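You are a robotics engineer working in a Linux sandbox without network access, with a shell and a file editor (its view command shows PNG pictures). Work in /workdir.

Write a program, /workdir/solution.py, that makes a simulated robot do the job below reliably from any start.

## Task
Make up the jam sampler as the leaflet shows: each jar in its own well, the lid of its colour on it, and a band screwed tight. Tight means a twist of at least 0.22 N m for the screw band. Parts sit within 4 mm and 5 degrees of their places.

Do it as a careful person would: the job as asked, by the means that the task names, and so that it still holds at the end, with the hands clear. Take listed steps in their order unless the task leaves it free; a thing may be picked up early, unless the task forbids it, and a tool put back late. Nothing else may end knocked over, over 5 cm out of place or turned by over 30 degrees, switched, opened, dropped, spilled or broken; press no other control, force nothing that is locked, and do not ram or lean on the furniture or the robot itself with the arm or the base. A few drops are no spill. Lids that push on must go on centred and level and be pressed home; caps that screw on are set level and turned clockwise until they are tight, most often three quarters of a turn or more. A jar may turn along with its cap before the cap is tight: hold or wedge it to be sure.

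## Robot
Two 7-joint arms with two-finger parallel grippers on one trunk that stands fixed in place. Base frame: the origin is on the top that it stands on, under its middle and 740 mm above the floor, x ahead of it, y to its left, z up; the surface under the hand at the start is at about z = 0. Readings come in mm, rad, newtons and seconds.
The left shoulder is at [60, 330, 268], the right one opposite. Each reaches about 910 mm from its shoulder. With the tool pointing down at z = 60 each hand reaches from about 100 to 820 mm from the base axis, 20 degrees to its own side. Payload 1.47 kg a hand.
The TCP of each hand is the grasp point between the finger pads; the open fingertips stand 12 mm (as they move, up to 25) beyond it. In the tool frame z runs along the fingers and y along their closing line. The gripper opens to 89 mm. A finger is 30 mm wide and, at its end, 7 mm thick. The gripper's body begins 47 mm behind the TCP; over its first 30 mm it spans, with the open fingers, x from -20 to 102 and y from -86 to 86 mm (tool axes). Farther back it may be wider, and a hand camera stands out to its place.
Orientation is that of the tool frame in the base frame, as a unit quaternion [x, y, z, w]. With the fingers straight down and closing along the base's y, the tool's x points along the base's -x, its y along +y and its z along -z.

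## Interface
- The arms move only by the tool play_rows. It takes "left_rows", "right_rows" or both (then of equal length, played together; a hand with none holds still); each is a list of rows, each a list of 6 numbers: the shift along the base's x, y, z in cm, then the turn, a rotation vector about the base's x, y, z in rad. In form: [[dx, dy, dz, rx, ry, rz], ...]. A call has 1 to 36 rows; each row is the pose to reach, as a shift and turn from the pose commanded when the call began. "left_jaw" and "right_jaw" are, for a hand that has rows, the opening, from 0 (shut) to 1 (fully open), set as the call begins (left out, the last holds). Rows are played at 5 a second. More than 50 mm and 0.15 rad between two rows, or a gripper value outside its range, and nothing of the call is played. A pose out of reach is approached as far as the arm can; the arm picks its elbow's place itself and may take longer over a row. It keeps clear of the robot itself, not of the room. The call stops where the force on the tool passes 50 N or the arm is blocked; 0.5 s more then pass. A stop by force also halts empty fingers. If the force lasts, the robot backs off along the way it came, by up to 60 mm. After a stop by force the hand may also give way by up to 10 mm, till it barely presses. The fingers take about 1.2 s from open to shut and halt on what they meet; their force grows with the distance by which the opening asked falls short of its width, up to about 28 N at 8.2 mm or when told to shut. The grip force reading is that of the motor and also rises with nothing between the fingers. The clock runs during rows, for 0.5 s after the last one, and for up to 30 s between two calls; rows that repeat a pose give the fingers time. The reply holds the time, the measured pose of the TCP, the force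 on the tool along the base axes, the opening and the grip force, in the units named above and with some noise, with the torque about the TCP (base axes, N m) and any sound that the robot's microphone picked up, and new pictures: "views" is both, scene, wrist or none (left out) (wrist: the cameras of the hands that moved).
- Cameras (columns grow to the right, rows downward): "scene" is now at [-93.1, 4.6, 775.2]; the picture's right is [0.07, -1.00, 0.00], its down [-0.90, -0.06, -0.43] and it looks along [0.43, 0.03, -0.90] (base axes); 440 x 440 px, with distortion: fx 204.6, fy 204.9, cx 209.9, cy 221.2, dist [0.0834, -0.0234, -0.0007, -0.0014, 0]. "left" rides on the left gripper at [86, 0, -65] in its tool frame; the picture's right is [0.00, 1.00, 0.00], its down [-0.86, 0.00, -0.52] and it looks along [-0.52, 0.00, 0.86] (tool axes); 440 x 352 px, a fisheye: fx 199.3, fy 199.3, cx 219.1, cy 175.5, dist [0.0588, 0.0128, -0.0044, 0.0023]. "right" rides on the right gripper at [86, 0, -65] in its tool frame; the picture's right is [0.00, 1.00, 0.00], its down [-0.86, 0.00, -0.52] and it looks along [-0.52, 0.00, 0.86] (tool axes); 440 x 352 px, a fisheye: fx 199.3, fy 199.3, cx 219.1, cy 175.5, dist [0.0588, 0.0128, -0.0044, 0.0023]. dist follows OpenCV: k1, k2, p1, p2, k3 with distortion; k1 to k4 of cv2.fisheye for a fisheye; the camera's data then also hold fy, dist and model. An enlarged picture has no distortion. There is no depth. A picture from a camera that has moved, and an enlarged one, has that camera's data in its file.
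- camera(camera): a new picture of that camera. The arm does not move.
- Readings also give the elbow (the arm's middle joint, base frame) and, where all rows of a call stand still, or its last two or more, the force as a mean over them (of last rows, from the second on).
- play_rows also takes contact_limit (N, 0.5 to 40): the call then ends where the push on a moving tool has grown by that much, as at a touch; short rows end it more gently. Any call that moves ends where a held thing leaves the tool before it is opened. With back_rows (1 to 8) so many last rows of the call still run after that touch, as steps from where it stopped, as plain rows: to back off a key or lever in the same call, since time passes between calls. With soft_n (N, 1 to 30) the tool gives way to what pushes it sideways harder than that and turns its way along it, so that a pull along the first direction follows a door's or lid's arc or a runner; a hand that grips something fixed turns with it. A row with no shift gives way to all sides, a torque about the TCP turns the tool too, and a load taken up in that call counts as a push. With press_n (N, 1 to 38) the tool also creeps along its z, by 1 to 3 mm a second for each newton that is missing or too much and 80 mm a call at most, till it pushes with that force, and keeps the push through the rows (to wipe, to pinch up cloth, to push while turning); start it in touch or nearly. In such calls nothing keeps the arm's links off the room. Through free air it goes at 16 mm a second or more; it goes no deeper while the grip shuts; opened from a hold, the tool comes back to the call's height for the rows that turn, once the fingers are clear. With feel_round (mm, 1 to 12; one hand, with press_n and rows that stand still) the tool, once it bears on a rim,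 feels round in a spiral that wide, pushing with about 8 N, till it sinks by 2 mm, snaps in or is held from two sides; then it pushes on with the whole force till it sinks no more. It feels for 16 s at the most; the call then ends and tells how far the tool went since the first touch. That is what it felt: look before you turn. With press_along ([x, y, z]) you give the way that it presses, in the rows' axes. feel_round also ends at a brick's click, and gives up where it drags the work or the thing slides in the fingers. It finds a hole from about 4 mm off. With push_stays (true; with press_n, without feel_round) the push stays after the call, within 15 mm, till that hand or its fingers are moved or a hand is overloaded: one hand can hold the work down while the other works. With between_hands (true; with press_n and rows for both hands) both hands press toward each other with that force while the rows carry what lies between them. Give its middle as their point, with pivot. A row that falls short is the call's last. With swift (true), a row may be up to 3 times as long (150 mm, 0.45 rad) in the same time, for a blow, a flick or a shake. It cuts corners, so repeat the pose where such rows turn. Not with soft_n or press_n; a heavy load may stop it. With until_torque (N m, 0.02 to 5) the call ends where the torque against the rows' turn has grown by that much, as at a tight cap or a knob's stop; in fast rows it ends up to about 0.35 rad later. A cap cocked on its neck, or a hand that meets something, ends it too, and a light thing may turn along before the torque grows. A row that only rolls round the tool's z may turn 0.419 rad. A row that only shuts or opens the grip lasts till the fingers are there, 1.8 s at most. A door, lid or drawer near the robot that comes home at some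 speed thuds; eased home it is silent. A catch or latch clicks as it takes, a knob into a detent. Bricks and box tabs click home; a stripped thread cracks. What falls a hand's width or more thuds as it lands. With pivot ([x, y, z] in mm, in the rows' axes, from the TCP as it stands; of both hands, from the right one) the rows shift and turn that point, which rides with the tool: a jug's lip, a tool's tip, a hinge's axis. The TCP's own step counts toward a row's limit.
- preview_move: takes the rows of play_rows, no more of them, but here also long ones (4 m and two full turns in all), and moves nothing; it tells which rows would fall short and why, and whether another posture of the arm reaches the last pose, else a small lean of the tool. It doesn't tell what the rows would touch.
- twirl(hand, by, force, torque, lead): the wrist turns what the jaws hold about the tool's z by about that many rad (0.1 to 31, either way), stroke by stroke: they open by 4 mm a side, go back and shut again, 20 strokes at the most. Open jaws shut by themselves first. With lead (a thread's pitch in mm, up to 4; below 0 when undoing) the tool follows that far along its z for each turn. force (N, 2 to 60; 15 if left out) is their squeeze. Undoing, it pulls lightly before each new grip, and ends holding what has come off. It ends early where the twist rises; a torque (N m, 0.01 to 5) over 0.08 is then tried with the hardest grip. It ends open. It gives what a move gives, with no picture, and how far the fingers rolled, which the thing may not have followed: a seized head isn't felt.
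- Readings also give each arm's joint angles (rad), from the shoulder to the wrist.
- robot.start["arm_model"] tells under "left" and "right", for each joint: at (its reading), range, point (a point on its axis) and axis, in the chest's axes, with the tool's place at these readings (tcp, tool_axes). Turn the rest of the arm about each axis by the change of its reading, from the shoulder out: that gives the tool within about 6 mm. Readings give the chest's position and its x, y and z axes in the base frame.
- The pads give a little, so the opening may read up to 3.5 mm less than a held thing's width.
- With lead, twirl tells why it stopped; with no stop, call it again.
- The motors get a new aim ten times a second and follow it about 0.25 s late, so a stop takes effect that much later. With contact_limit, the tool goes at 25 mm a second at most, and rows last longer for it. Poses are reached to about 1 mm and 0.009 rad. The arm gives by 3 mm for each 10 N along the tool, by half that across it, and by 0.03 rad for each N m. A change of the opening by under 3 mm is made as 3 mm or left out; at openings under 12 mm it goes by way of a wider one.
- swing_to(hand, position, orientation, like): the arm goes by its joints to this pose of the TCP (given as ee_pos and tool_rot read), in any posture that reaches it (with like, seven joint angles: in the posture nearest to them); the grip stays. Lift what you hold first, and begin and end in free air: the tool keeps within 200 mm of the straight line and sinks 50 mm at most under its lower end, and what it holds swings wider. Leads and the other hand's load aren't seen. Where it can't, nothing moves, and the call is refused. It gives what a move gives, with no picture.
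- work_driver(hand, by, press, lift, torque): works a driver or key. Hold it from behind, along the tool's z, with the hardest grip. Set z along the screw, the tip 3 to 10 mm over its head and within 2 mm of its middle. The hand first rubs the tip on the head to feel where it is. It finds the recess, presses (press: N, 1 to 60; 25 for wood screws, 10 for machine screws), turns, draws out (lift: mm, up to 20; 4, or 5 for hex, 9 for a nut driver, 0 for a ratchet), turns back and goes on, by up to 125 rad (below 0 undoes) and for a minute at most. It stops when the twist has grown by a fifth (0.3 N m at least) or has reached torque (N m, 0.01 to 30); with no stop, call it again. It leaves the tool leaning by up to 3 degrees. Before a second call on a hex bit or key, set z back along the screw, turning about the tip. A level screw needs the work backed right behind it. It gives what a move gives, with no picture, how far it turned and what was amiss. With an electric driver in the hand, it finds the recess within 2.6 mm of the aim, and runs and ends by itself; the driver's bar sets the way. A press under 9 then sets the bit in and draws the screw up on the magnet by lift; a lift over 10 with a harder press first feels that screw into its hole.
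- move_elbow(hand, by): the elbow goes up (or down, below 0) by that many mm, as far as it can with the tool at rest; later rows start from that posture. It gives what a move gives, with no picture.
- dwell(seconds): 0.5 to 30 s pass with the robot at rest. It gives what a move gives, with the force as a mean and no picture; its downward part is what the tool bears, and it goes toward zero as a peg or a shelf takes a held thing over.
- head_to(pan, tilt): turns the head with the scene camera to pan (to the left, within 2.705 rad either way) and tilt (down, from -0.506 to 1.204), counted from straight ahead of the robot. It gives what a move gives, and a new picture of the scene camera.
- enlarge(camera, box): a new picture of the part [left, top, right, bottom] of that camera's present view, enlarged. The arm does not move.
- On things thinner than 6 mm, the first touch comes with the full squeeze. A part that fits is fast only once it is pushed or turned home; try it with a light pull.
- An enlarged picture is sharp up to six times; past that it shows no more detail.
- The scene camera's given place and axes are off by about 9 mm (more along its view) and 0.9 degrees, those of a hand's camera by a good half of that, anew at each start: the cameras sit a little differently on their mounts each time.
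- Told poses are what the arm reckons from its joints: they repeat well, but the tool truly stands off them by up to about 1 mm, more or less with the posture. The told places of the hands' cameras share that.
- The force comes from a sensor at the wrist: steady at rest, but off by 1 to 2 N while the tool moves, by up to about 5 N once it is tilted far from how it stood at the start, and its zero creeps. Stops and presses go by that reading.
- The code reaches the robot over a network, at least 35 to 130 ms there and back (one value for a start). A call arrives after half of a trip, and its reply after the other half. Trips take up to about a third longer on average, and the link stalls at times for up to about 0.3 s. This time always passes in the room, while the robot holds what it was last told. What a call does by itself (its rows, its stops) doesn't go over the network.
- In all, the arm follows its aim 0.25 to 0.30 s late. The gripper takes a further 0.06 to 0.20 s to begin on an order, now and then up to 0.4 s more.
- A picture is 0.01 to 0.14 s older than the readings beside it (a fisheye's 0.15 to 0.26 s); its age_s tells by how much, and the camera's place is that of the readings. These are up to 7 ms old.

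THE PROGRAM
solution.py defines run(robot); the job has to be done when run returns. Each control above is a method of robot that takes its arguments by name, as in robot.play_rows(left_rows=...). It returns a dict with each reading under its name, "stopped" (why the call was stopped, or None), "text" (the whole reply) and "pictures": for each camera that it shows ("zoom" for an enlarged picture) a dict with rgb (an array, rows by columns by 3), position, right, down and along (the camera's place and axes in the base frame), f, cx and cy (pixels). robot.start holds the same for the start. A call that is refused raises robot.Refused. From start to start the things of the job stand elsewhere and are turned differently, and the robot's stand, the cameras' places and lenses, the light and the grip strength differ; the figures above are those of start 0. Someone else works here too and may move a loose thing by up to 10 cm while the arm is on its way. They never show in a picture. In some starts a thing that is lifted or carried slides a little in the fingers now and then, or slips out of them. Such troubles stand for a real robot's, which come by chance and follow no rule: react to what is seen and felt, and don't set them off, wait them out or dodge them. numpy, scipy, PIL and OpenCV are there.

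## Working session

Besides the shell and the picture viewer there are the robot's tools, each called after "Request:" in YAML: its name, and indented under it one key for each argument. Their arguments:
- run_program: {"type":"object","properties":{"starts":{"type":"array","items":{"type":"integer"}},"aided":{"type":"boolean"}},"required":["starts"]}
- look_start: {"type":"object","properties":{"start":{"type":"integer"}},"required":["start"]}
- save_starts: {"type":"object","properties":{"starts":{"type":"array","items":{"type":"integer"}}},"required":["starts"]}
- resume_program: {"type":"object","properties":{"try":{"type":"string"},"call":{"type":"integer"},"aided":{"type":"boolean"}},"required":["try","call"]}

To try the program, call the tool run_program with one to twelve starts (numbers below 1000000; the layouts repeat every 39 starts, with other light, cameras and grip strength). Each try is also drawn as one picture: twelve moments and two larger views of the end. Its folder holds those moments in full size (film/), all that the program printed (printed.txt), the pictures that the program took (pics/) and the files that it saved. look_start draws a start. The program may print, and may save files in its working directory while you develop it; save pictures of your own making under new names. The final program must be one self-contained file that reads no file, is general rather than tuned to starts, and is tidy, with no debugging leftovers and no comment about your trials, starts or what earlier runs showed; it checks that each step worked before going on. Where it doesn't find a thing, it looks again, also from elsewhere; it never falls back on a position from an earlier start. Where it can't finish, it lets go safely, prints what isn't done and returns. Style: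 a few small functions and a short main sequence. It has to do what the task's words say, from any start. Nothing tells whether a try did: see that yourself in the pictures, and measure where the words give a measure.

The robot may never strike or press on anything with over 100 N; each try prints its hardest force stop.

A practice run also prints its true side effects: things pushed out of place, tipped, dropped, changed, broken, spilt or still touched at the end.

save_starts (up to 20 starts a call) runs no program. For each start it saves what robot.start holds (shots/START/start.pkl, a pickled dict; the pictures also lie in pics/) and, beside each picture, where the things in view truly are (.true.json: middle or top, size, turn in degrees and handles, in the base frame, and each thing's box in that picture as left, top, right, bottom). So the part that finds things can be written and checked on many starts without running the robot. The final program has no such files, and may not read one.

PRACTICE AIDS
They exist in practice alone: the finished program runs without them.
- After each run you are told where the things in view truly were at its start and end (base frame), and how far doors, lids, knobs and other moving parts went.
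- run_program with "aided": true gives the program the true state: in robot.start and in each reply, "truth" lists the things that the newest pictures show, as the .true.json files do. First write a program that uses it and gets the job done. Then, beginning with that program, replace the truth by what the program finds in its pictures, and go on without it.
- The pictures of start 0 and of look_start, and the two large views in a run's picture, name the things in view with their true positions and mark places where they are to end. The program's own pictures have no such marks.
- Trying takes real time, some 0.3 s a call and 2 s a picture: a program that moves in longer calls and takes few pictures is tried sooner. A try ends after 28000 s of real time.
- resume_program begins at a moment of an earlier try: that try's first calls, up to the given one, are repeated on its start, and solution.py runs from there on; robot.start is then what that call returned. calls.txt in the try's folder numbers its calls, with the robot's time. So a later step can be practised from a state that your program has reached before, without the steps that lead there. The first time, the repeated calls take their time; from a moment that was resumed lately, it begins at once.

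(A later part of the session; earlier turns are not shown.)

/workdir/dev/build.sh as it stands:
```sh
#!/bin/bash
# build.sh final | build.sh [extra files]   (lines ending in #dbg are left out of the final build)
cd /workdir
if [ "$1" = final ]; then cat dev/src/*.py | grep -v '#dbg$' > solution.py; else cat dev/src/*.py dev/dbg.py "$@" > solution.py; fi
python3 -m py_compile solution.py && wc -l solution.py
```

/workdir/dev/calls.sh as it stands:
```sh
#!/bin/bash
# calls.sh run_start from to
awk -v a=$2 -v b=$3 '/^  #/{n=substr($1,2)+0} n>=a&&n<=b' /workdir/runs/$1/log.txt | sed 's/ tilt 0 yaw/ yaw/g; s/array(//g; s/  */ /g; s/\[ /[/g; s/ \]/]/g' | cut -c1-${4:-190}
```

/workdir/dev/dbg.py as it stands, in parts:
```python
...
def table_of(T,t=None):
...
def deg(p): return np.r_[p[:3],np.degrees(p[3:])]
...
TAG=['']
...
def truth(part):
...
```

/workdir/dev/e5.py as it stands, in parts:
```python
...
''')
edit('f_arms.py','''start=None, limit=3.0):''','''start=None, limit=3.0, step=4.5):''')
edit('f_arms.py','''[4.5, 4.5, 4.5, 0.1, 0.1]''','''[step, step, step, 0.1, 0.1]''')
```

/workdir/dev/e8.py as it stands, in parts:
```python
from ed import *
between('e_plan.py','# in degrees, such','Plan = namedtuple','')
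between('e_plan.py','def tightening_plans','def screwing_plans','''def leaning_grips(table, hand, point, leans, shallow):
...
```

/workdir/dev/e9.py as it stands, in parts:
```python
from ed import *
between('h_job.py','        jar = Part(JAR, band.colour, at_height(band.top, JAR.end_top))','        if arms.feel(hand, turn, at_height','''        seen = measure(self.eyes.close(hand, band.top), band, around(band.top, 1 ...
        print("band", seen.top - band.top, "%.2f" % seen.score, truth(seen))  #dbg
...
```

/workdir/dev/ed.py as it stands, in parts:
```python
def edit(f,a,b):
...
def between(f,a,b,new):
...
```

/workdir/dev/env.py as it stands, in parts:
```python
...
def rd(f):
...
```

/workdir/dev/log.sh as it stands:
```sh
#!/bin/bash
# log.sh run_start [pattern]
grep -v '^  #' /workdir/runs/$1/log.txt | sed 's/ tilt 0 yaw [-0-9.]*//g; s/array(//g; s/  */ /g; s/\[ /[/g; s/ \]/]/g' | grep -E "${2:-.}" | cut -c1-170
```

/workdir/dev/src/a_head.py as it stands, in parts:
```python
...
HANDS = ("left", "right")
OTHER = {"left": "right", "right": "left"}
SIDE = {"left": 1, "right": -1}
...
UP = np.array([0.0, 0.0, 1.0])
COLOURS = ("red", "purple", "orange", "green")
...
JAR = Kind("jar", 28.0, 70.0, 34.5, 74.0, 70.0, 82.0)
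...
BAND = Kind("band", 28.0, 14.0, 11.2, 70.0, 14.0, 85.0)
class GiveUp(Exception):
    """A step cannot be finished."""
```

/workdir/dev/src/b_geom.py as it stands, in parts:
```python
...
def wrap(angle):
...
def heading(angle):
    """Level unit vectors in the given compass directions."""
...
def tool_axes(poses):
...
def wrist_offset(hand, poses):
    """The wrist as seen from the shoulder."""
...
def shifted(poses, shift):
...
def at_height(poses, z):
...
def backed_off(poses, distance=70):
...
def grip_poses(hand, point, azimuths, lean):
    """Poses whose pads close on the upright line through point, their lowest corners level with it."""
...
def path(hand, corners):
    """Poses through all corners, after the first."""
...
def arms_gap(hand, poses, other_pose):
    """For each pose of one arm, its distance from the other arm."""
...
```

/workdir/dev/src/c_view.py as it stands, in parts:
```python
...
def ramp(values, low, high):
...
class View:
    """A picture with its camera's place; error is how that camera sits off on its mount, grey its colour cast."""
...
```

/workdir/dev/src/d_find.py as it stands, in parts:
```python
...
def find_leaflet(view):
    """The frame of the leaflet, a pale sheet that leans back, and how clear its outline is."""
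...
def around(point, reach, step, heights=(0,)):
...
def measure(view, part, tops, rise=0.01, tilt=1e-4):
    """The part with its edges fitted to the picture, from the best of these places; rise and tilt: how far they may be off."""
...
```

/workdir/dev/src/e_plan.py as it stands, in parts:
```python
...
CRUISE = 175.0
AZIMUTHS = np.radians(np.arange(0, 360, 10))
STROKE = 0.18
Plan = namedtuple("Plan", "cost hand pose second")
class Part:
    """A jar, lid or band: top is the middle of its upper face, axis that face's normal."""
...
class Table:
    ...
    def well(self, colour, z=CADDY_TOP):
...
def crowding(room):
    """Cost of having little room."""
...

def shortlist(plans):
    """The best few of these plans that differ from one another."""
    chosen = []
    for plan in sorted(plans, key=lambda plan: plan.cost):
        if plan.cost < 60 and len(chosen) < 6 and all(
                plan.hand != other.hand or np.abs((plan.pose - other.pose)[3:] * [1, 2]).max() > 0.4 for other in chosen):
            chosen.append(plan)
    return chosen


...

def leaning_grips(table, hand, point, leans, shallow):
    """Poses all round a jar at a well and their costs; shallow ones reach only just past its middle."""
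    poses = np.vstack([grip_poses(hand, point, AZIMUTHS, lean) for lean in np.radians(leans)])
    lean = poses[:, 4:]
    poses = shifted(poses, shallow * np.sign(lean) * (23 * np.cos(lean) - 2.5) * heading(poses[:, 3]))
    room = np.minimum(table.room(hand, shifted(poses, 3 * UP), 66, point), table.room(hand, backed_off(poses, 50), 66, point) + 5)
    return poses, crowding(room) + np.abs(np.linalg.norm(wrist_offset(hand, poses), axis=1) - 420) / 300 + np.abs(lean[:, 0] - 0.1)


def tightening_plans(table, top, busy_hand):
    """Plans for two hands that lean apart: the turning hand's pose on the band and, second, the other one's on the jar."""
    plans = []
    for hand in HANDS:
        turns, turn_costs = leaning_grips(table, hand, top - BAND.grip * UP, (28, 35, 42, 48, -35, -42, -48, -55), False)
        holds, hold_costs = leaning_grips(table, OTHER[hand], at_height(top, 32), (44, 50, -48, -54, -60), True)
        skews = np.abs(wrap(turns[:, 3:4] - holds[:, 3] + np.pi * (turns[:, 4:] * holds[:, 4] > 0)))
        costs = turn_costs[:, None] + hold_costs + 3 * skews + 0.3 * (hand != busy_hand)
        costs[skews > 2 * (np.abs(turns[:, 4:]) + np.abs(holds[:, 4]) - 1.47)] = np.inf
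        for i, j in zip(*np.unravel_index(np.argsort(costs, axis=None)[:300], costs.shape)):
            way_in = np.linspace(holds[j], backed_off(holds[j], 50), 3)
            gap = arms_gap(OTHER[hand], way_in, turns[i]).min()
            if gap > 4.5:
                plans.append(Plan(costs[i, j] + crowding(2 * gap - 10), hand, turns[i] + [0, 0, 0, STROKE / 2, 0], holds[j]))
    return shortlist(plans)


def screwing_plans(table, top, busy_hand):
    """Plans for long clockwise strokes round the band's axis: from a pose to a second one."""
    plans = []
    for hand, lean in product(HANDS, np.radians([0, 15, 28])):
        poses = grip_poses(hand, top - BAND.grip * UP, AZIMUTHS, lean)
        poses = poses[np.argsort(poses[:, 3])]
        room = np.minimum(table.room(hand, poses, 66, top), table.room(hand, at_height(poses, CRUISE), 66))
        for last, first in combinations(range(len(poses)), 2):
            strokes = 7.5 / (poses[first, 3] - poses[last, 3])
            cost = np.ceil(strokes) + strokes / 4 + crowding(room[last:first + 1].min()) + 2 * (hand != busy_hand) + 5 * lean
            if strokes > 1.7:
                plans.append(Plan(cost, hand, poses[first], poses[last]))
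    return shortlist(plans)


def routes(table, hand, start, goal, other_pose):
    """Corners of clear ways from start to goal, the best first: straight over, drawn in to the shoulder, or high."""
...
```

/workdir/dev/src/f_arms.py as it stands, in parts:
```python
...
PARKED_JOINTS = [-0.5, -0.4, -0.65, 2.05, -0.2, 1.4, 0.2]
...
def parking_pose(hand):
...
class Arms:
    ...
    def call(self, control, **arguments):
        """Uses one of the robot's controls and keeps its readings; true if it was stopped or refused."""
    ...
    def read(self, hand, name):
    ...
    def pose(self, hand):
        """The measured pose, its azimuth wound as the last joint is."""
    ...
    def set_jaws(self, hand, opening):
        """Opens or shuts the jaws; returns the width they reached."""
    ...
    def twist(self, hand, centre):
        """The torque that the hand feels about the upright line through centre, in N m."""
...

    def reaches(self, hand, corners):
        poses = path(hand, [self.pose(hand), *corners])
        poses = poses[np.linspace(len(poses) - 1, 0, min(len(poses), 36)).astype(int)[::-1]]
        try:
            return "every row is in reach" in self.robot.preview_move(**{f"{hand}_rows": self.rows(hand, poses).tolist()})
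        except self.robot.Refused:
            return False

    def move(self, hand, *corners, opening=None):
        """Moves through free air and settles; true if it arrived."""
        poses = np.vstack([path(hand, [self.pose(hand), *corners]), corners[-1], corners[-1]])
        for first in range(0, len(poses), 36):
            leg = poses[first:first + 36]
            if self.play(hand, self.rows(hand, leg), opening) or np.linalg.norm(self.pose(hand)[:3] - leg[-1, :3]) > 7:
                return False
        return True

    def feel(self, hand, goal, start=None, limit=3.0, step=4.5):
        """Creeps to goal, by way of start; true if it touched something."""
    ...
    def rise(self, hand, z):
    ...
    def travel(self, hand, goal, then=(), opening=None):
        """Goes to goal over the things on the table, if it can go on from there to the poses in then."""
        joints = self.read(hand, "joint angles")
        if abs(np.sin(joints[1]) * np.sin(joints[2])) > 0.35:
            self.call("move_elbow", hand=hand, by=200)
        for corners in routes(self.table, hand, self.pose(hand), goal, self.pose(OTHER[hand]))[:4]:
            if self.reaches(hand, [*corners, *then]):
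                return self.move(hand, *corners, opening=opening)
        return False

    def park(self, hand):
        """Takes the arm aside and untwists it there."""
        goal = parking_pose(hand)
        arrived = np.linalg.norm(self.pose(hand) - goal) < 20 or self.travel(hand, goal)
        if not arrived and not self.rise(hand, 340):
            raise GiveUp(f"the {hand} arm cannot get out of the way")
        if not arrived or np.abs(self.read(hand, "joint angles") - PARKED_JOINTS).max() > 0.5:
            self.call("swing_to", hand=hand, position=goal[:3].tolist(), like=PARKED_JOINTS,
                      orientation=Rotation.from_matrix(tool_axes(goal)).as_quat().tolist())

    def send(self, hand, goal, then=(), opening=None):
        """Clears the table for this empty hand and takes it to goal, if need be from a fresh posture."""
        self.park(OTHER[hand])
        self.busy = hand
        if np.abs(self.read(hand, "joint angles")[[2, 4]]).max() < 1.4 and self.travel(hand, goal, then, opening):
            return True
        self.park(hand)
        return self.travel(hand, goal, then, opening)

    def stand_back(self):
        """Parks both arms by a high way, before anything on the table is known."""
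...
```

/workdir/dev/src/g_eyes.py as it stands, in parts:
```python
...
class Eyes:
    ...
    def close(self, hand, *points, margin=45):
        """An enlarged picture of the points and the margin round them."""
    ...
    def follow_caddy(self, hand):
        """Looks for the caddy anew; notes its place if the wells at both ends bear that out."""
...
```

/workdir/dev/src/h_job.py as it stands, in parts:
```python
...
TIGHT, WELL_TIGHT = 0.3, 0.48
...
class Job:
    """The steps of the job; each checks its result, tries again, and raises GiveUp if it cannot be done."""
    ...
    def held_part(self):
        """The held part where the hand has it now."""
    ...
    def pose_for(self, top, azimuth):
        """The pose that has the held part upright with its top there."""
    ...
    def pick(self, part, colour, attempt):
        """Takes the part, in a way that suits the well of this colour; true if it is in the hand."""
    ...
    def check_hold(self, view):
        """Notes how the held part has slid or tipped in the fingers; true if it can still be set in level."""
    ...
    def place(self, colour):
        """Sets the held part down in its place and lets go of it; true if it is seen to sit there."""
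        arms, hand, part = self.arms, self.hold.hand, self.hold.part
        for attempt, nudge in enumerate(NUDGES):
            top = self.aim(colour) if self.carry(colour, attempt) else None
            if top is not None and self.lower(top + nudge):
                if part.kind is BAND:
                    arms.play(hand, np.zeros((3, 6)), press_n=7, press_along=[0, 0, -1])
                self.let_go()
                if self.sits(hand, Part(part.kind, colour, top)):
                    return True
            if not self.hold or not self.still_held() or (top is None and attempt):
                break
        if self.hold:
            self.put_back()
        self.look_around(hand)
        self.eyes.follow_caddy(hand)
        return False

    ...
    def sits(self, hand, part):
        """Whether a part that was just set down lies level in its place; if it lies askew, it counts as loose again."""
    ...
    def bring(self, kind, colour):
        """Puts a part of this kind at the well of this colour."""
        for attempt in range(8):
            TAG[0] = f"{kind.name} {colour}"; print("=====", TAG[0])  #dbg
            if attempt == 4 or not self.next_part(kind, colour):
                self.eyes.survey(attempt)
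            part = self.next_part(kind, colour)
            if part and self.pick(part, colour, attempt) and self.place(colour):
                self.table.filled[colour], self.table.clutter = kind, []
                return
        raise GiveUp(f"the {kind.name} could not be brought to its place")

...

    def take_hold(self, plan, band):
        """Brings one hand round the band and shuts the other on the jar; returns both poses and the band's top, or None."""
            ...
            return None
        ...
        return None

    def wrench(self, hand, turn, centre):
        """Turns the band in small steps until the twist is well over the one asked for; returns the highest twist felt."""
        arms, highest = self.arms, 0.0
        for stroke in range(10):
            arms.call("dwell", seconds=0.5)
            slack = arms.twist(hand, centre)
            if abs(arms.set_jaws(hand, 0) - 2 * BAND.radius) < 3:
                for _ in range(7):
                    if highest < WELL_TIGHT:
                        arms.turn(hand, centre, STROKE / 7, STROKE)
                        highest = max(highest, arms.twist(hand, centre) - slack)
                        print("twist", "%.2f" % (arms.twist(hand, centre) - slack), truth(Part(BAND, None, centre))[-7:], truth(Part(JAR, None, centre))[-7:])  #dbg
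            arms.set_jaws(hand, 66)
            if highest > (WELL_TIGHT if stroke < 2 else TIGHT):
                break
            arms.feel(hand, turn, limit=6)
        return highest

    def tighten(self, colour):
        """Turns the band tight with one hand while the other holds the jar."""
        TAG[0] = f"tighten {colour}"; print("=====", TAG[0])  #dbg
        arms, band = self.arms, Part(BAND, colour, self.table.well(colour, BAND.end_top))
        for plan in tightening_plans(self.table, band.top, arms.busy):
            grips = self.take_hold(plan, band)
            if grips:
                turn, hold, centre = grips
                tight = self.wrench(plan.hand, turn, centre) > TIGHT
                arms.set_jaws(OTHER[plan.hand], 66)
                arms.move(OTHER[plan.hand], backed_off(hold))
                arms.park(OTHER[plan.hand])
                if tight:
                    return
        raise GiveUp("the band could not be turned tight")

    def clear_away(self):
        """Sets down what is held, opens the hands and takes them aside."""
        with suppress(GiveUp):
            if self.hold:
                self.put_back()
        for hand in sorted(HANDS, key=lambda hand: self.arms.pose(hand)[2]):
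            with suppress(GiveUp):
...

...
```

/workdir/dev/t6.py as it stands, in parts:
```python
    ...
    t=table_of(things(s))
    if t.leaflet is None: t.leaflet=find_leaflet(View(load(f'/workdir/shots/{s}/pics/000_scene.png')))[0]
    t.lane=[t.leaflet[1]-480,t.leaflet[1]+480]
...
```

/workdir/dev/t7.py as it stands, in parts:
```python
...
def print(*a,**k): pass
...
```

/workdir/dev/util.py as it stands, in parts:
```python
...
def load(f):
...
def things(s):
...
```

```bash
cd /workdir; f() { awk "/===== tighten $2/,/Done: band of the $2|Stopped/" runs/$1/log.txt | sed 's/ tilt 0 yaw/ yaw/g; s/array(//g; s/  */ /g; s/\[ /[/g; s/ \]/]/g; s/the force on the tool changed by.*/TOUCH/; s/position=.*//' | cut -c1-${3:-200}; }; echo 33; f 027_start33 red 260; echo 34; f 027_start34 orange 230 | head -24; echo 0;  f 027_start0 orange 230 | grep -E 'plan|preview|TOUCH|band|row' | head -24
```

```text
33
===== tighten red
tighten plan left 3.8 [365.7 -131.6 100.8 105.2 35.] [369.6 -153.9 56.2 100. -60.]
 #365 preview left hand would fall short: row 1, 2, 3 (row 1: the arm would meet the other arm; short by 8.0 mm and 0.0 rad; another posture of the arm reaches the last pose)
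 #366 preview left hand would fall short: row 1, 2, 3 (row 1: the arm would meet the other arm; short by 8.0 mm and 0.0 rad; another posture of the arm reaches the last pose)
 #367 preview left hand would fall short: row 1, 2 (row 1: the arm would meet the other arm; short by 8.0 mm and 0.0 rad; another posture of the arm reaches the last pose)
 #368 preview left hand would fall short: row 1, 2 (row 1: the arm would meet the other arm; short by 8.0 mm and 0.0 rad; another posture of the arm reaches the last pose)
 #369 preview left hand would fall short: row 1, 2 (row 1: the arm would meet the other arm; short by 8.0 mm and 0.0 rad; another posture of the arm reaches the last pose)
 #370 preview left hand would fall short: row 1, 2, 3, 4, 5, 6, 7, 8, 9 (row 1: the arm would meet the other arm; short by 18.0 mm and 0.0 rad; another posture of the arm reaches the last pose)
 #371 preview left hand would fall short: row 1, 2, 3, 4, 5, 6, 7, 8, 9, 10 (row 1: the arm would meet the other arm; short by 18.0 mm and 0.0 rad; another posture of the arm reaches the last pose)
 #372 preview left hand would fall short: row 1, 2, 3, 4, 5, 6, 7 (row 1: the arm would meet the other arm; short by 18.0 mm and 0.0 rad; another posture of the arm reaches the last pose)
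 #373 t661 l n8 [112.5 -94.2 158.8] -97/0.1 F [-0.7 -0.1 -0.1] Tz 0.03 w 65.6 q [0.3 -0.1 1.1 2.3 0.1 0.9 -0.4] 
Stopped: the left arm cannot get out of the way. Not done: band of the red jar tight; band of the purple jar tight; band of the orange jar tight; band of the green jar tight
34
===== tighten orange
tighten plan left 9.3 [216.7 -44.8 100. -164.8 -48.] [191.5 -49.2 58.6 190. 44.]
 #401 t732 l n36 [247.1 -83.8 175.] -147/-42.5 F [0.2 0.3 -0.5] Tz 0.01 w 65.9 q [0.3 0.1 0.5 2.2 0.8 1.1 -2.2] left_jaw=0.74 
 #402 t733 l n5 [217.6 -44.7 175.4] -165/-48.0 F [0. 0.1 -0.3] Tz 0.01 w 65.9 q [0.3 0.2 0.5 2.1 0.6 1.4 -2.4] left_jaw=0.74 
band [4. 0.4 -0.] 0.90 T[-1. 0.6 0.] yaw -90.0
 #405 t738 l n17 [220. -45.6 99.4] -165/-48.0 F [-0.1 0.5 -0.4] Tz 0.06 w 65.9 q [0.3 0.3 0.5 2.2 0.6 1.2 -2.4] act_limit=6 
 #407 t746 r n36 [232.6 -147.3 340.2] 149/37.3 F [1. 1.1 0.] Tz -0.15 w 65.5 q [0.7 -0.9 0.5 2.5 -0.3 1.5 -1.6] right_jaw=0.74 
 #408 t751 r n15 [147.7 -57.8 108.8] -170/44.0 F [1.2 1.4 -0.8] Tz -0.13 w 65.5 q [1.3 -0.4 0.4 2.9 -0.9 0.8 -0.9] right_jaw=0.74 
 #409 t754 r n16 [184.2 -50.4 71.2] -170/43.7 F [1.9 0.9 1.] Tz -0.12 w 65.5 q [1.1 -0.2 0.4 2.9 -1.2 0.7 -0.7] act_limit=6 row 14 (right hand): TOUCH
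 #410 t755 r n1 [183.9 -50.3 71.4] -170/43.7 F [2.4 1. 1.2] Tz -0.12 w 65.5 q [1.1 -0.2 0.4 2.9 -1.2 0.7 -0.7] right_jaw=0.74 
 #411 t756 r n5 [147.1 -57.5 108.2] -170/43.9 F [1.2 1.6 -0.8] Tz -0.11 w 65.5 q [1.3 -0.4 0.5 2.9 -0.9 0.8 -0.9] 
tighten plan right 14.2 [217.6 -52.3 99. 145.2 -55.] [213.7 -25.3 56.2 -100. -60.]
 #413 t764 l n36 [359.3 513.6 339.4] 1/-14.2 F [0.4 0.1 -0.2] Tz 0.01 w 65.9 q [-0.9 -0.6 0.2 2.3 0.3 1.3 -0.8] 
 #414 t769 l n18 [185.7 709. 320.2] 71/-0.1 F [0.4 0.1 -0.3] Tz 0.01 w 65.9 q [-1.4 -0.3 0.2 2.1 0. 1.4 -0.] 
 #415 t770 l n0 [185.8 709.4 320.3] 72/-0.1 F [0.1 0.6 -0.2] Tz 0.01 w 65.9 q [-0.5 -0.3 -0.6 2.1 -0.2 1.4 0.2] hand=left 
 #417 t776 r n24 [217.9 -52.5 175.6] 145/-54.6 F [-1.2 -0.4 -1.2] Tz -0.14 w 65.5 q [1.8 -0.4 -1.2 2.6 0.5 1.1 -2.2] right_jaw=0.74 
band [3.3 -0.2 -0.] 0.88 T[-0.4 1.2 0.] yaw -90.0
 #420 t781 r n17 [221. -52.7 99.] 145/-55.1 F [-0.9 -0.2 -0.8] Tz -0.11 w 65.5 q [2.3 -0.4 -1.8 2.6 0.6 1. -2.4] act_limit=6 
tighten plan right 21.3 [203.5 -47.1 100. 15.2 -48.] [227.8 -39.5 58.6 20. 44.]
 #421 t782 r n0 [221.2 -52.7 99.1] 145/-55.0 F [-1. -0.5 -1.] Tz -0.14 w 65.5 q [2.5 -0.2 -2. 2.5 0.7 1.1 -2.5] hand=right by=200 
 #423 t790 r n36 [154.6 -614.2 320.] -71/-0.1 F [-0.3 -0.1 -0.4] Tz -0.02 w 65.5 q [1. 0.8 -2.5 2.3 0.4 1.6 -0.5] 
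 #424 t792 r n6 [186.3 -709.9 320.2] -71/-0.3 F [-0.4 0.7 -0.4] Tz -0.01 w 65.5 q [0.8 0.5 -2.3 2. 0.4 1.4 -0.3] 
 #425 t795 r n0 [186.1 -709.5 320.2] -71/0.0 F [-0.2 0.1 -0.1] Tz -0.02 w 65.5 q [-0.5 -0.3 -0.6 2.1 -0.2 1.4 0.2] hand=right 
 #427 t802 r n29 [203.5 -47.3 174.6] 15/-48.0 F [1.5 0.9 -0.8] Tz -0.06 w 65.5 q [0.8 -0.9 0.8 3. -0.4 0.5 1.5] right_jaw=0.74 
0
tighten plan left 3.8 [337.2 27.5 100.7 5.2 28.] [315.6 27.5 56.2 0. -60.]
band [2.8 -1.5 -0.] 0.92 T[-0.4 -1. 0.] yaw 150.0
tighten plan left 4.1 [340.5 27.5 100.6 5.2 42.] [315.6 27.5 56.2 0. -60.]
band [2.2 -1.8 -0.] 0.93 T[0.2 -0.6 0.] yaw 150.0
tighten plan right 4.4 [337.2 27.5 100.7 5.2 28.] [315.6 27.5 56.2 0. -60.]
band [2. -1.9 -0.] 0.90 T[0.4 -0.6 0.] yaw 150.0
tighten plan left 4.5 [343.3 27.5 100. -174.8 -48.] [315.6 27.5 56.2 0. -60.]
band [2.8 -1.2 -0.] 0.74 T[-0.4 -1.3 0.] yaw 150.0
tighten plan left 4.6 [329.9 27.5 100. -174.8 48.] [356.2 27.5 58.2 180. -48.]
band [6. -0.8 0.] 0.97 T[-3.6 -1.7 -0.] yaw 150.0
Done: band of the orange jar tight
```

```bash
cd /workdir; dev/calls.sh 027_start33 325 364 150 | grep -v 'jaw=\|stroke' | tail -22; grep '^  #[0-9]* t[0-9]* r ' runs/027_start33/log.txt | tail -4 | cut -c1-150; python3 - <<'EOF'
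import pickle,numpy as np
np.set_printoptions(precision=2,suppress=True)
s=pickle.load(open('/workdir/shots/0/start.pkl','rb'))
for h in ('left','right'):
    m=s['arm_model'][h]
    print(h, m.keys() if isinstance(m,dict) else len(m))
    for j in m['joints'] if 'joints' in m else []: print('  ',j)
EOF
```

```text
held [0.6 -0.4 0.3] [-0.4 -0.1] 0.90 T[0.8 0.6 0.] yaw 163.0
locate lid green [111.1 -93.2 84.] 0.92 [0.3 -1.4 -0.] [-0. 0.] 1.00 T[0.6 0.6 0.] yaw -111.0
 #341 t606 l n5 [111.6 -94. 130.9] -40/28.1 F [-0.4 0.1 0.4] Tz -0.01 w 56.0 q [0.5 0.4 0.9 2. -0. 1.3 0.7] 
 #342 t608 l n3 [112.9 -94. 117.9] -40/28.1 F [-0.6 0.1 0.3] Tz -0.02 w 56.0 q [0.5 0.4 0.9 2. -0. 1.2 0.7] act_limit=2.50 
 #343 t610 l n12 [111.3 -94. 105.2] -40/28.1 F [-0.2 0.4 0.8] Tz -0.02 w 56.0 q [0.5 0.5 0.9 2. -0. 1.2 0.7] act_limit=2.50 row 9 (left hand): the for
touch [-0.7 -0. 4.9] T[1.4 0.7 0.1] yaw 169.0
 #344 t611 l n3 [111.3 -94.3 105.2] -40/28.2 F [-0.3 3.4 8.8] Tz -0.02 w 56.0 q [0.5 0.5 0.9 2. -0. 1.2 0.7] press_n=7 ess_along=[0, 0, -1] 
 #346 t615 l n5 [111.5 -94. 157.1] -40/28.1 F [-0.5 0.1 0.2] Tz -0.02 w 70.0 q [0.5 0.4 0.9 1.9 0. 1.3 0.7] 
placed [-0.2 -0.1 3.9] [-0.1 -0.1] 1.00 T[0.6 0.6 5.] yaw 169.0
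Done: band on the green jar
screw plan left [111.1 -93.2 96.3 20. 0.] [111.1 -93.2 96.3 -230. 0.]
placed [0.1 -2.3 3.4] [-0. -0.1] 1.00 T[0.9 -0.8 5.] yaw 169.0
 #353 t625 l n14 [111.1 -95.8 99.8] 20/-0.1 F [-0.7 -0.1 0.2] Tz 0.02 w 66.0 q [0.5 0.1 0.9 2.4 -0.1 0.7 1.9] act_limit=5 
 #355 t637 l n32 [112.7 -96.5 96.9] 130/-0.2 F [1.8 3.7 8.] Tz 0.05 w 55.6 q [0. 0.6 1.5 2.3 -0.8 0.9 -2.] press_n=7 ess_along=[0, 0, -1] il_torque=0.
 #357 t647 l n36 [109.9 -95.6 102.3] 20/0.2 F [-0.6 0. 0.1] Tz 0.03 w 65.6 q [0.6 0.1 0.9 2.4 -0.1 0.7 1.9] act_limit=6 
 #358 t648 l n4 [110.5 -95.5 97.4] 20/-0.3 F [-0.7 -0.1 0.2] Tz 0.03 w 65.6 q [0.6 0.1 0.9 2.4 -0.1 0.7 1.9] 
 #360 t655 l n32 [112.4 -94.1 96.1] -97/0.1 F [-1.9 0.5 1.2] Tz 0.0 w 55.2 q [0.3 0.2 1.1 2.4 -0.2 0.7 -0.1] press_n=7 ess_along=[0, 0, -1] il_torque=
 #362 t658 l n5 [112.4 -94.3 158.9] -97/0.1 F [-0.8 -0.2 0.] Tz 0.03 w 65.6 q [0.3 -0.1 1.1 2.3 0.1 0.9 -0.4] 
placed [1. -2. -0.6] [0.1 -0.2] 0.92 T[0.9 -1.8 0.] yaw 161.0
Done: band of the green jar screwed down
===== tighten red
tighten plan left 3.8 [365.7 -131.6 100.8 105.2 35.] [369.6 -153.9 56.2 100. -60.]
  #279 t487 r n1 [ 281.4 -120.4   96.5] 24/-0.3 F [ 0.  -0.1 -0.3] Tz -0.01 w 65.6 q [ 0.5 -0.3  0.3  2.8  0.1  0.7  0.2] right_jaw=0.74 
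  #280 t489 r n5 [ 281.3 -120.7  159.9] 24/-0.5 F [ 0.4 -0.2 -0.2] Tz -0.01 w 65.6 q [ 0.5 -0.5  0.3  2.7  0.2  0.9  0.2]  
  #284 t496 r n24 [ 186.4 -709.6  320.1] -71/-0.0 F [ 0.2 -0.2 -0.2] Tz -0.02 w 65.6 q [-0.4 -0.4 -0.7  2.  -0.2  1.4  0.2]  
  #380 t665 r n1 [ 186.2 -709.4  320. ] -71/-0.0 F [ 0.1  0.  -0.4] Tz -0.01 w 69.6 q [-0.4 -0.4 -0.7  2.  -0.2  1.4  0.2] right_jaw=0.79 
left dict_keys(['at', 'range', 'point', 'axis', 'slides', 'tcp', 'tool_axes'])
right dict_keys(['at', 'range', 'point', 'axis', 'slides', 'tcp', 'tool_axes'])
```

```bash
cd /workdir; python3 - <<'EOF'
import pickle,numpy as np
np.set_printoptions(precision=2,suppress=True,linewidth=200)
s=pickle.load(open('/workdir/shots/0/start.pkl','rb'))
m=s['arm_model']['right']
for i in range(7): print(m['at'][i],m['range'][i],np.array(m['point'][i]),np.array(m['axis'][i]))
exec(open('/workdir/dev/env.py').read())
L=rd('027_start33'); p=L[-1]; print(p['n'],{k:v for k,v in p['readings'].items() if 'elbow' in k or 'joint' in k})
EOF
ls runs/027_start33 runs/027_start33/film | head -30
```

```text
0.4845 [-3.05433, 3.05433] [  60. -330.    0.] [0. 0. 1.]
0.00279 [-2.02458, 2.05949] [  60. -330.    0.] [-0.47  0.88  0.  ]
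0.09687 [-3.05433, 3.05433] [  60.7 -329.6  293. ] [0. 0. 1.]
1.95302 [-0.05236, 3.15905] [ 104.6 -300.8  292.9] [-0.55  0.84  0.  ]
0.00035 [-3.05433, 3.05433] [ 394.2 -110.4  236.1] [ 0.77  0.51 -0.38]
1.18717 [-1.65806, 3.10669] [ 394.2 -110.4  236.1] [-0.55  0.84  0.  ]
-2.55935 [-3.05433, 3.05433] [457.6 -68.7 139. ] [-0. -0. -1.]
364 {'left_joint angles': [0.281, -0.122, 1.15, 2.306, 0.14, 0.892, -0.358], 'left_elbow': [33.0, 287.8, 560.8], 'right_joint angles': [-0.422, -0.367, -0.695, 2.049, -0.234, 1.386, 0.208], 'right_elbow': [-15.0, -333.2, 556.1]}
runs/027_start33:
calls.txt
film
film.png
log.pkl
log.txt
pics
printed.txt
solution.py

runs/027_start33/film:
00_0s.png
01_26s.png
02_66s.png
03_90s.png
04_117s.png
05_153s.png
06_201s.png
07_254s.png
08_316s.png
09_405s.png
10_531s.png
11_665s.png
```

View /workdir/runs/027_start33/film/11_665s.png

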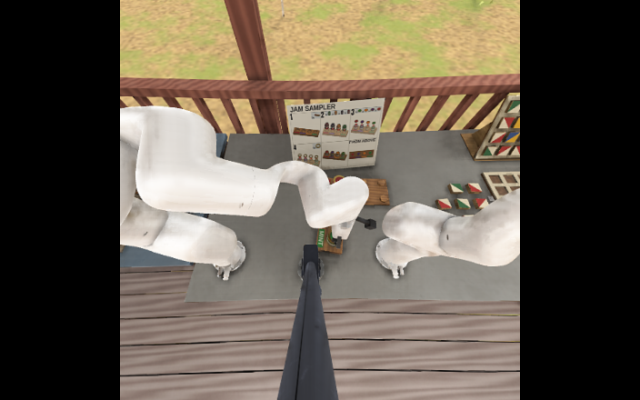

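```bash
cd /workdir; tail -12 runs/027_start33/calls.txt | cut -c1-260; cat runs/0[12]*/log.txt | grep preview | sed 's/.*(row [0-9]*: //; s/; short by.*//' | sort | uniq -c; grep -l 'other arm' runs/*/log.txt
```

```text
369 660.3 s preview_move
370 660.4 s preview_move
371 660.5 s preview_move
372 660.6 s preview_move
373 661.4 s play_rows
374 662.4 s play_rows
375 662.6 s preview_move
376 662.7 s preview_move
377 662.8 s preview_move
378 662.9 s preview_move
379 663.7 s play_rows
380 664.7 s play_rows
      1 joint 1, 2 at its end (1 is at the shoulder)
      2 joint 1, 7 at its end (1 is at the shoulder)
      4 joint 2, 7 at its end (1 is at the shoulder)
      6 joint 7 at its end (1 is at the shoulder)
     20 the arm would meet the other arm
     24 the arm would meet the robot's body
runs/018_start18/log.txt
runs/018_start34/log.txt
runs/018_start4/log.txt
runs/023_start6/log.txt
runs/024_start33/log.txt
runs/024_start6/log.txt
runs/024_start7/log.txt
runs/025_start24/log.txt
runs/026_start24/log.txt
runs/027_start33/log.txt
runs/027_start6/log.txt
```

```bash
cd /workdir/dev; cat ed.py; cp -r src src_027; python3 - <<'EOF'
from ed import *
between('e_plan.py','def leaning_grips','def screwing_plans','''def leaning_grips(table, hand, point, leans, shallow):
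    """Poses all round a jar at a well and their costs; shallow ones reach only just past its middle."""
    poses = np.vstack([grip_poses(hand, point, table.caddy[2] + AZIMUTHS, lean) for lean in np.radians(leans)])
    lean = poses[:, 4:]
    poses = shifted(poses, shallow * np.sign(lean) * (23 * np.cos(lean) - 2.5) * heading(poses[:, 3]))
    room = np.minimum.reduce([table.room(hand, backed_off(poses, distance), 66, point) for distance in (6, 35, 70)])
    stretch = np.abs(np.linalg.norm(wrist_offset(hand, poses), axis=1) - 420) / 300
    return poses, crowding(room) + stretch + np.abs(lean[:, 0] - 0.1) + 100 * (room < 3)


def tightening_plans(table, top):
    """Plans for two hands that lean apart: the turning hand's pose on the band and, second, the other one's on the jar."""
    plans = []
    for hand in HANDS:
        turns, turn_costs = leaning_grips(table, hand, top - BAND.grip * UP, (28, 35, 42, 48, -35, -42, -48, -55), False)
        holds, hold_costs = leaning_grips(table, OTHER[hand], at_height(top, 32), (44, 50, -48, -54, -60), True)
        skews = np.abs(wrap(turns[:, 3:4] - holds[:, 3] + np.pi * (turns[:, 4:] * holds[:, 4] > 0)))
        costs = turn_costs[:, None] + hold_costs + 3 * skews
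        costs[skews > 2 * (np.abs(turns[:, 4:]) + np.abs(holds[:, 4]) - 1.47)] = np.inf
        for i, j in zip(*np.unravel_index(np.argsort(costs, axis=None)[:400], costs.shape)):
            way_in = np.linspace(holds[j], backed_off(holds[j], 50), 3)
            gap = arms_gap(OTHER[hand], way_in, turns[i]).min()
            if gap > 4.5:
                plans.append(Plan(costs[i, j] + crowding(2 * gap - 10), hand, turns[i] + [0, 0, 0, STROKE / 2, 0], holds[j]))
    return shortlist(plans, 12)


''')
edit('e_plan.py','def shortlist(plans):','def shortlist(plans, count=6):')
edit('e_plan.py','len(chosen) < 6 and','len(chosen) < count and')
between('f_arms.py','    def reaches(','    def move(','''    def reaches(self, **ways):
        """Whether the hands, one after the other, can go through the corners given for each."""
        paths = {hand: np.vstack([self.pose(hand), path(hand, [self.pose(hand), *corners])]) for hand, corners in ways.items()}
        progress = np.linspace(0, len(paths), min(sum(map(len, paths.values())), 37))[1:]
        rows = {f"{hand}_rows": self.rows(hand, poses[np.int32(ramp(progress, i, i + 1) * (len(poses) - 0.5))]).tolist()
                for i, (hand, poses) in enumerate(paths.items())}
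        try:
            return "fall short" not in self.robot.preview_move(**rows)["text"]
        except self.robot.Refused:
            return False

    def can_meet(self, hand, turn, hold):
        """Whether one hand can come down to the pose turn, and the other one then move in to the pose hold."""
        other = OTHER[hand]
        firsts = routes(self.table, hand, self.pose(hand), turn, self.pose(other))[:1]
        seconds = routes(self.table, other, self.pose(other), backed_off(hold), turn)[:2]
        return any(self.reaches(**{hand: first, other: [*second, hold]}) for first, second in product(firsts, seconds))

''')
between('f_arms.py','    def park(','    def send(','''    def park(self, hand):
        """Takes the arm aside, if need be after a step away from the robot's body, and untwists it there."""
        goal = parking_pose(hand)
        arrived = np.linalg.norm(self.pose(hand) - goal) < 20 or self.travel(hand, goal)
        if not arrived and self.rise(hand, CRUISE - 25) and self.pose(hand)[0] < 250:
            self.move(hand, shifted(self.pose(hand), [80, 0, 20]))
            arrived = self.travel(hand, goal)
        if not arrived and not self.rise(hand, 340):
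            raise GiveUp(f"the {hand} arm cannot get out of the way")
        if not arrived or np.abs(self.read(hand, "joint angles") - PARKED_JOINTS).max() > 0.5:
            self.call("swing_to", hand=hand, position=goal[:3].tolist(), like=PARKED_JOINTS,
                      orientation=Rotation.from_matrix(tool_axes(goal)).as_quat().tolist())

''')
EOF
cd /workdir; grep -h preview runs/0*/log.txt | head -1 | cut -c1-200; grep -rh 'every row' runs/*/printed.txt | head -3 | cut -c1-300
cat > dev/x_meet.py <<'EOF'

LAY=__LAY__
def _run(robot):
    job=Job(robot); arms,t=job.arms,job.table
    arms.stand_back()
    t.caddy,t.leaflet=map(np.array,LAY[0]); t.lane=[-480,480]
    for hand in HANDS: arms.park(hand)
    first=int(abs(robot.start['right_ee_pos'][0])*10)
    for hand in HANDS:
      for lean in (0,0.26,0.5,-0.5,0.66):
        top=np.array([330,200*SIDE[hand],225.])
        turn=grip_poses(hand,top-BAND.grip*UP,[0.3*SIDE[hand]],lean)[0]
        hold=backed_off(np.array([*(top-48*UP),1.1*SIDE[hand],-np.pi/2]),10)
        print('aloft',hand,lean,arms.can_meet(hand,turn,hold),arms_gap(OTHER[hand],hold[None],turn))
    print(robot.preview_move(left_rows=[[0,0,1,0,0,0]],right_rows=[[0,0,1,0,0,0]])['text'])
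    for s,(c,l) in enumerate(LAY):
        t.caddy,t.leaflet=np.array(c),np.array(l); t.lane=[l[1]-480,l[1]+480]; t.filled={c:BAND for c in COLOURS}
        for col in COLOURS:
            pl=tightening_plans(t,t.well(col,85)); ok=None
            for k,p in enumerate(pl):
                if arms.can_meet(*p[1:]): ok=k; break
            print('W',s,col,t.well(col)[:2],len(pl),ok,'' if ok is None else '%s %.0f/%.0f %.0f/%.0f [%.1f]'%(p.hand[0],*np.degrees([*p.pose[3:],*p.second[3:]]),p.cost))
EOF
cat > dev/mk_meet.py <<'EOF'
exec(open('/workdir/dev/env.py').read())
L=[]
for s in range(39):
    t=table_of(things(s))
    if t.leaflet is None: t.leaflet=find_leaflet(View(load(f'/workdir/shots/{s}/pics/000_scene.png')))[0]
    L.append((np.round(t.caddy,3).tolist(),np.round(t.leaflet,3).tolist()))
open('/workdir/dev/x_meet2.py','w').write(open('/workdir/dev/x_meet.py').read().replace('__LAY__',repr(L)))
pickle.dump(L,open('/workdir/dev/layouts.pkl','wb'))
EOF
python3 dev/mk_meet.py; dev/build.sh dev/x_meet2.py
```

```text
def edit(f,a,b):
    f=f if f.startswith('/') else '/workdir/dev/src/'+f; s=open(f).read(); assert s.count(a)==1,(f,a,s.count(a)); open(f,'w').write(s.replace(a,b))
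def between(f,a,b,new):
    f='/workdir/dev/src/'+f; s=open(f).read(); i=s.index(a); j=s.index(b,i) if b else len(s); open(f,'w').write(s[:i]+new+s[j:])
  #26 preview left hand would fall short: row 24, 25 (row 24: the arm would meet the robot's body; short by 8.0 mm and 0.0 rad; no clear posture reaches the last pose from here; it does with the tool 
right (100, 22, 55) 0 {'stopped': None, 'text': 'every row is in reach', 'every row is in reach': '', 'truth': [{'name': 'jam caddy', 'centre': [323.0, 70.0, 14.0], 'size': [356.0, 108.0, 28.0], 'yaw': -90.0, 'tilt': 0, 'foot_top_z': [0.0, 28.0]}, {'name': 'strawberry jam jar', 'centre': [190.0, 74.
left (100, 22, 55) 0 {'stopped': None, 'text': 'every row is in reach', 'every row is in reach': '', 'truth': [{'name': 'jam caddy', 'centre': [323.0, 70.0, 14.0], 'size': [356.0, 108.0, 28.0], 'yaw': -90.0, 'tilt': 0, 'foot_top_z': [0.0, 28.0]}, {'name': 'strawberry jam jar', 'centre': [190.0, 74.0
45 every row is in reach
1270 solution.py
```

Request:
run_program:
  starts: [0]
  aided: true

```text
start 0: the program ran to its end; ended at 167 s after 168 calls; force stops 0; side effects: none; picture: runs/028_start0/film.png
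truly, at the start (base frame, mm): jam caddy middle [323.0, 70.0, 14.0], turned -90.0 degrees; strawberry jam jar middle [190.0, 74.0, 35.0], turned -139.0 degrees; red flat lid middle [337.0, -301.0, 22.0], turned 177.0 degrees; grape jam jar middle [545.0, 327.0, 35.0], turned 86.0 degrees; purple flat lid middle [253.0, -209.0, 22.0], turned 177.0 degrees; peach jam jar middle [443.0, 117.0, 35.0], turned -64.0 degrees; orange flat lid middle [341.0, -214.0, 22.0], turned 177.0 degrees; mint jam jar middle [145.0, 180.0, 35.0], turned 72.0 degrees; green flat lid middle [249.0, -297.0, 22.0], turned 177.0 degrees; screw band middle [425.0, 25.0, 7.0], turned -177.0 degrees; screw band middle [66.0, -187.0, 7.0], turned 38.0 degrees; screw band middle [33.0, 172.0, 7.0], turned -26.0 degrees; screw band middle [223.0, 313.0, 7.0], turned -120.0 degrees; sampler leaflet middle [631.0, 49.0, 133.0], turned -97.0 degrees; lid rest middle [295.0, -255.0, 10.0], turned -93.0 degrees
truly, at the end (base frame, mm): jam caddy middle [323.0, 70.0, 14.0], turned -90.0 degrees; strawberry jam jar middle [190.0, 74.0, 35.0], turned -139.0 degrees; red flat lid middle [337.0, -301.0, 22.0], turned 177.0 degrees; grape jam jar middle [545.0, 327.0, 35.0], turned 86.0 degrees; purple flat lid middle [253.0, -209.0, 22.0], turned 177.0 degrees; peach jam jar middle [443.0, 117.0, 35.0], turned -64.0 degrees; orange flat lid middle [341.0, -214.0, 22.0], turned 177.0 degrees; mint jam jar middle [145.0, 180.0, 35.0], turned 72.0 degrees; green flat lid middle [249.0, -297.0, 22.0], turned 177.0 degrees; screw band middle [425.0, 25.0, 7.0], turned -177.0 degrees; screw band middle [66.0, -187.0, 7.0], turned 38.0 degrees; screw band middle [33.0, 172.0, 7.0], turned -26.0 degrees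; screw band middle [223.0, 313.0, 7.0], turned -120.0 degrees; green and cream tile middle [250.0, -612.0, 10.0], turned -92.0 degrees; rotor vane middle [317.0, 890.0, 40.0], turned -90.0 degrees; red and cream tile middle [330.0, -612.0, 10.0], turned 177.0 degrees
```

```bash
cd /workdir; head -13 runs/028_start0/log.txt | cut -c1-220; grep -c '^W' runs/028_start0/log.txt; dev/log.sh 028_start0 '^W.*None'; echo; dev/log.sh 028_start0 '^W.*\[[0-9][0-9]\.[0-9]\]'; grep preview runs/028_start0/log.txt | sed 's/.*(row [0-9]*: //; s/; short by.*//' | sort | uniq -c
```

```text
  #1 t5 l n21 [185.7 709.5 320.2] 71/0.1 F [ 0.   0.  -0.1] Tz 0.01 w 88.8 q [-1.1 -0.3 -0.1  2.1 -0.   1.4  0. ]  
  #2 t13 r n36 [ 197.  -707.4  320.3] -68/0.0 F [0.1 0.  0.2] Tz 0.0 w 88.8 q [-0.6 -0.3 -0.6  2.  -0.2  1.4  0.1]  
  #3 t14 r n3 [ 186.1 -709.   320.5] -72/0.2 F [-0.1 -0.1  0. ] Tz 0.0 w 88.8 q [-0.6 -0.3 -0.6  2.  -0.2  1.4  0.2]  
  #4 t15 l n0 [186.  710.  320.5] 72/-0.0 F [-0.3 -0.1 -0.1] Tz 0.0 w 88.8 q [-0.5 -0.3 -0.6  2.  -0.2  1.4  0.2] hand=left position=[186.12894495810747, 709.5938477422344, 320.0] like=[-0.5, -0.4, -0.65, 2.05, -0.2, 1.4
aloft left 0 True [19.2]
aloft left 0.26 True [24.6]
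aloft left 0.5 True [26.]
aloft left -0.5 False [-0.2]
aloft left 0.66 True [26.7]
aloft right 0 True [19.2]
aloft right 0.26 True [24.6]
aloft right 0.5 True [26.]
aloft right -0.5 False [-0.2]
156
W 3 purple [236. -158.2] 4 None 
W 3 orange [150.6 -147.6] 0 None 
W 3 green [65.3 -137.1] 7 None 
W 4 orange [339. -233.] 0 None 
W 5 orange [240.7 101.] 1 None 
W 5 green [157.2 80.2] 7 None 
W 6 red [154.8 -211.6] 2 None 
W 7 purple [276.7 330.7] 0 None 
W 7 orange [281.2 244.8] 0 None 
W 8 purple [220.7 -115.4] 1 None 
W 10 green [122.2 -176.4] 5 None 
W 11 green [111.3 -161.9] 5 None 
W 15 orange [328. -224.] 0 None 
W 16 purple [324. 199.9] 0 None 
W 27 orange [332. -213.] 0 None 
W 33 orange [195.3 -106.1] 1 None 
W 33 green [110.4 -92.7] 7 None 
W 34 orange [209. -47.] 0 None 
W 34 green [123. -46.9] 0 None 
W 35 orange [175.8 94.8] 0 None 
W 36 orange [335.5 -240.5] 0 None 

W 6 orange [184.7 -42.2] 2 0 l -215/35 160/-60 [10.3]
W 9 purple [307.8 -113.7] 3 0 r 121/-55 -124/-60 [10.6]
W 9 orange [236.5 -65.6] 2 0 r 121/-55 -124/-60 [10.8]
W 9 green [165.2 -17.4] 2 0 r 211/35 -134/-60 [11.2]
W 10 orange [207.7 -167.4] 9 1 l 91/48 106/-60 [10.7]
W 13 green [132.5 -79.2] 5 3 l 45/42 20/-60 [11.8]
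W 21 purple [237.2 -33.9] 1 0 r 126/-55 -119/-60 [10.8]
W 26 red [152.3 -91.3] 6 5 l -110/-55 15/-60 [14.4]
W 29 green [181.2 152.6] 8 3 l 51/48 56/-48 [10.8]
W 31 purple [314.4 140.6] 5 1 l -116/-55 119/-60 [10.5]
W 31 orange [239.2 98.9] 1 0 l -116/-55 119/-60 [10.7]
W 35 green [89.8 96.3] 7 3 r 134/-48 -31/-60 [10.3]
     19 the arm would meet the other arm
      1 the arm would meet the robot's body
```

```bash
cd /workdir/dev; python3 - <<'EOF'
from ed import *
edit('f_arms.py','if self.reaches(hand, [*corners, *then]):','if self.reaches({hand: [*corners, *then]}):')
edit('f_arms.py','def reaches(self, **ways):','def reaches(self, ways):')
edit('f_arms.py','self.reaches(**{hand: first, other: [*second, hold]})','self.reaches({hand: first, other: [*second, hold]})')
between('h_job.py','    def take_hold(','    def clear_away(','''    def wrench(self, hand, turn, centre):
        """Turns the band in small steps until the twist is well over the one asked for; returns the highest twist felt."""
        arms, highest = self.arms, 0.0
        for stroke in range(10):
            arms.set_jaws(hand, 66)
            arms.feel(hand, turn, limit=6)
            arms.call("dwell", seconds=0.5)
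            slack = arms.twist(hand, centre)
            if abs(arms.set_jaws(hand, 0) - 2 * BAND.radius) > 3:
                break
            for _ in range(7):
                if highest < WELL_TIGHT:
                    arms.turn(hand, centre, STROKE / 7, STROKE)
                    highest = max(highest, arms.twist(hand, centre) - slack)
                    print("twist", "%.2f" % (arms.twist(hand, centre) - slack), truth(Part(BAND, None, centre))[-7:], truth(Part(JAR, None, centre))[-7:])  #dbg
            if highest > (WELL_TIGHT if stroke < 2 else TIGHT):
                break
        return highest

    def hold_and_wrench(self, hand, turn, hold, centre):
        """With this hand round the band, shuts the other one on the jar for as long as it wrenches; true if that got tight."""
        arms, other = self.arms, OTHER[hand]
        if not arms.travel(other, backed_off(hold), [hold], 66):
            return False
        held = not arms.feel(other, hold, backed_off(hold), limit=6) and abs(arms.set_jaws(other, 0) - 2 * JAR.radius) < 3
        tight = held and self.wrench(hand, turn, centre) > TIGHT
        arms.set_jaws(other, 66)
        arms.move(other, backed_off(hold))
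        if not self.hold:
            arms.set_jaws(hand, 66)
        arms.park(other)
        return tight

    def tighten_in_well(self, band, hand, turn, hold):
        """Tightens the band with its jar standing in the well; true if that worked."""
        arms = self.arms
        print("tighten plan", hand, deg(turn), deg(hold))  #dbg
        if not arms.send(hand, at_height(turn, CRUISE), [turn], 66):
            return False
        seen = measure(self.eyes.close(hand, band.top), band, around(band.top, 12, 0.8))
        print("band", seen.top - band.top, "%.2f" % seen.score, truth(seen))  #dbg
        if seen.score < 0.6:
            self.eyes.follow_caddy(hand)
            return False
        turn, hold = shifted(turn, seen.top - band.top), shifted(hold, seen.top - band.top)
        return not arms.feel(hand, turn, at_height(turn, CRUISE), limit=6) and self.hold_and_wrench(hand, turn, hold, seen.top)

    def tighten_aloft(self, band, attempt):
        """Lifts the jar by its band to where the other hand has room, tightens it and sets it back; true if that worked."""
        self.table.loose.append(band)
        if not self.pick(band, band.colour, attempt):
            return False
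        arms, hand = self.arms, self.hold.hand
        del self.table.filled[band.colour]
        turn, tight = self.pose_for(np.array([330, 200 * SIDE[hand], 225]), 0.3 * SIDE[hand]), False
        if arms.rise(hand, 215) and arms.travel(hand, turn) and self.check_hold(self.eyes.close(hand, self.held_part().top)):
            top = self.held_part().top
            hold = backed_off(np.append(top - 48 * UP, [1.1 * SIDE[hand], -np.pi / 2]), 10)
            tight = self.hold_and_wrench(hand, turn, hold, top)
        if not self.place(band.colour):
            raise GiveUp(f"the {band.colour} jar could not be set back in its well")
        return tight

    def tighten(self, colour):
        """Turns the band tight with one hand while the other holds the jar: in its well, if both hands get at it there."""
        TAG[0] = f"tighten {colour}"; print("=====", TAG[0])  #dbg
        plans = iter(tightening_plans(self.table, self.table.well(colour, BAND.end_top)))
        for attempt in range(6):
            for hand in (OTHER[self.arms.busy], self.arms.busy):
                self.arms.park(hand)
            band = Part(BAND, colour, self.table.well(colour, BAND.end_top))
            plan = attempt < 3 and next((plan for plan in plans if self.arms.can_meet(*plan[1:])), None)
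            if self.tighten_in_well(band, *plan[1:]) if plan else self.tighten_aloft(band, attempt):
                return
        raise GiveUp("the band could not be turned tight")

''')
edit('h_job.py','''                if self.sits(hand, Part(part.kind, colour, top)):
                    return True
''','''                if self.sits(hand, Part(part.kind, colour, top)):
                    self.table.filled[colour], self.table.clutter = part.kind, []
                    return True
''')
edit('h_job.py','''                self.table.filled[colour], self.table.clutter = kind, []
''','')
EOF
cd ..; dev/build.sh
```

```text
1270 solution.py
```

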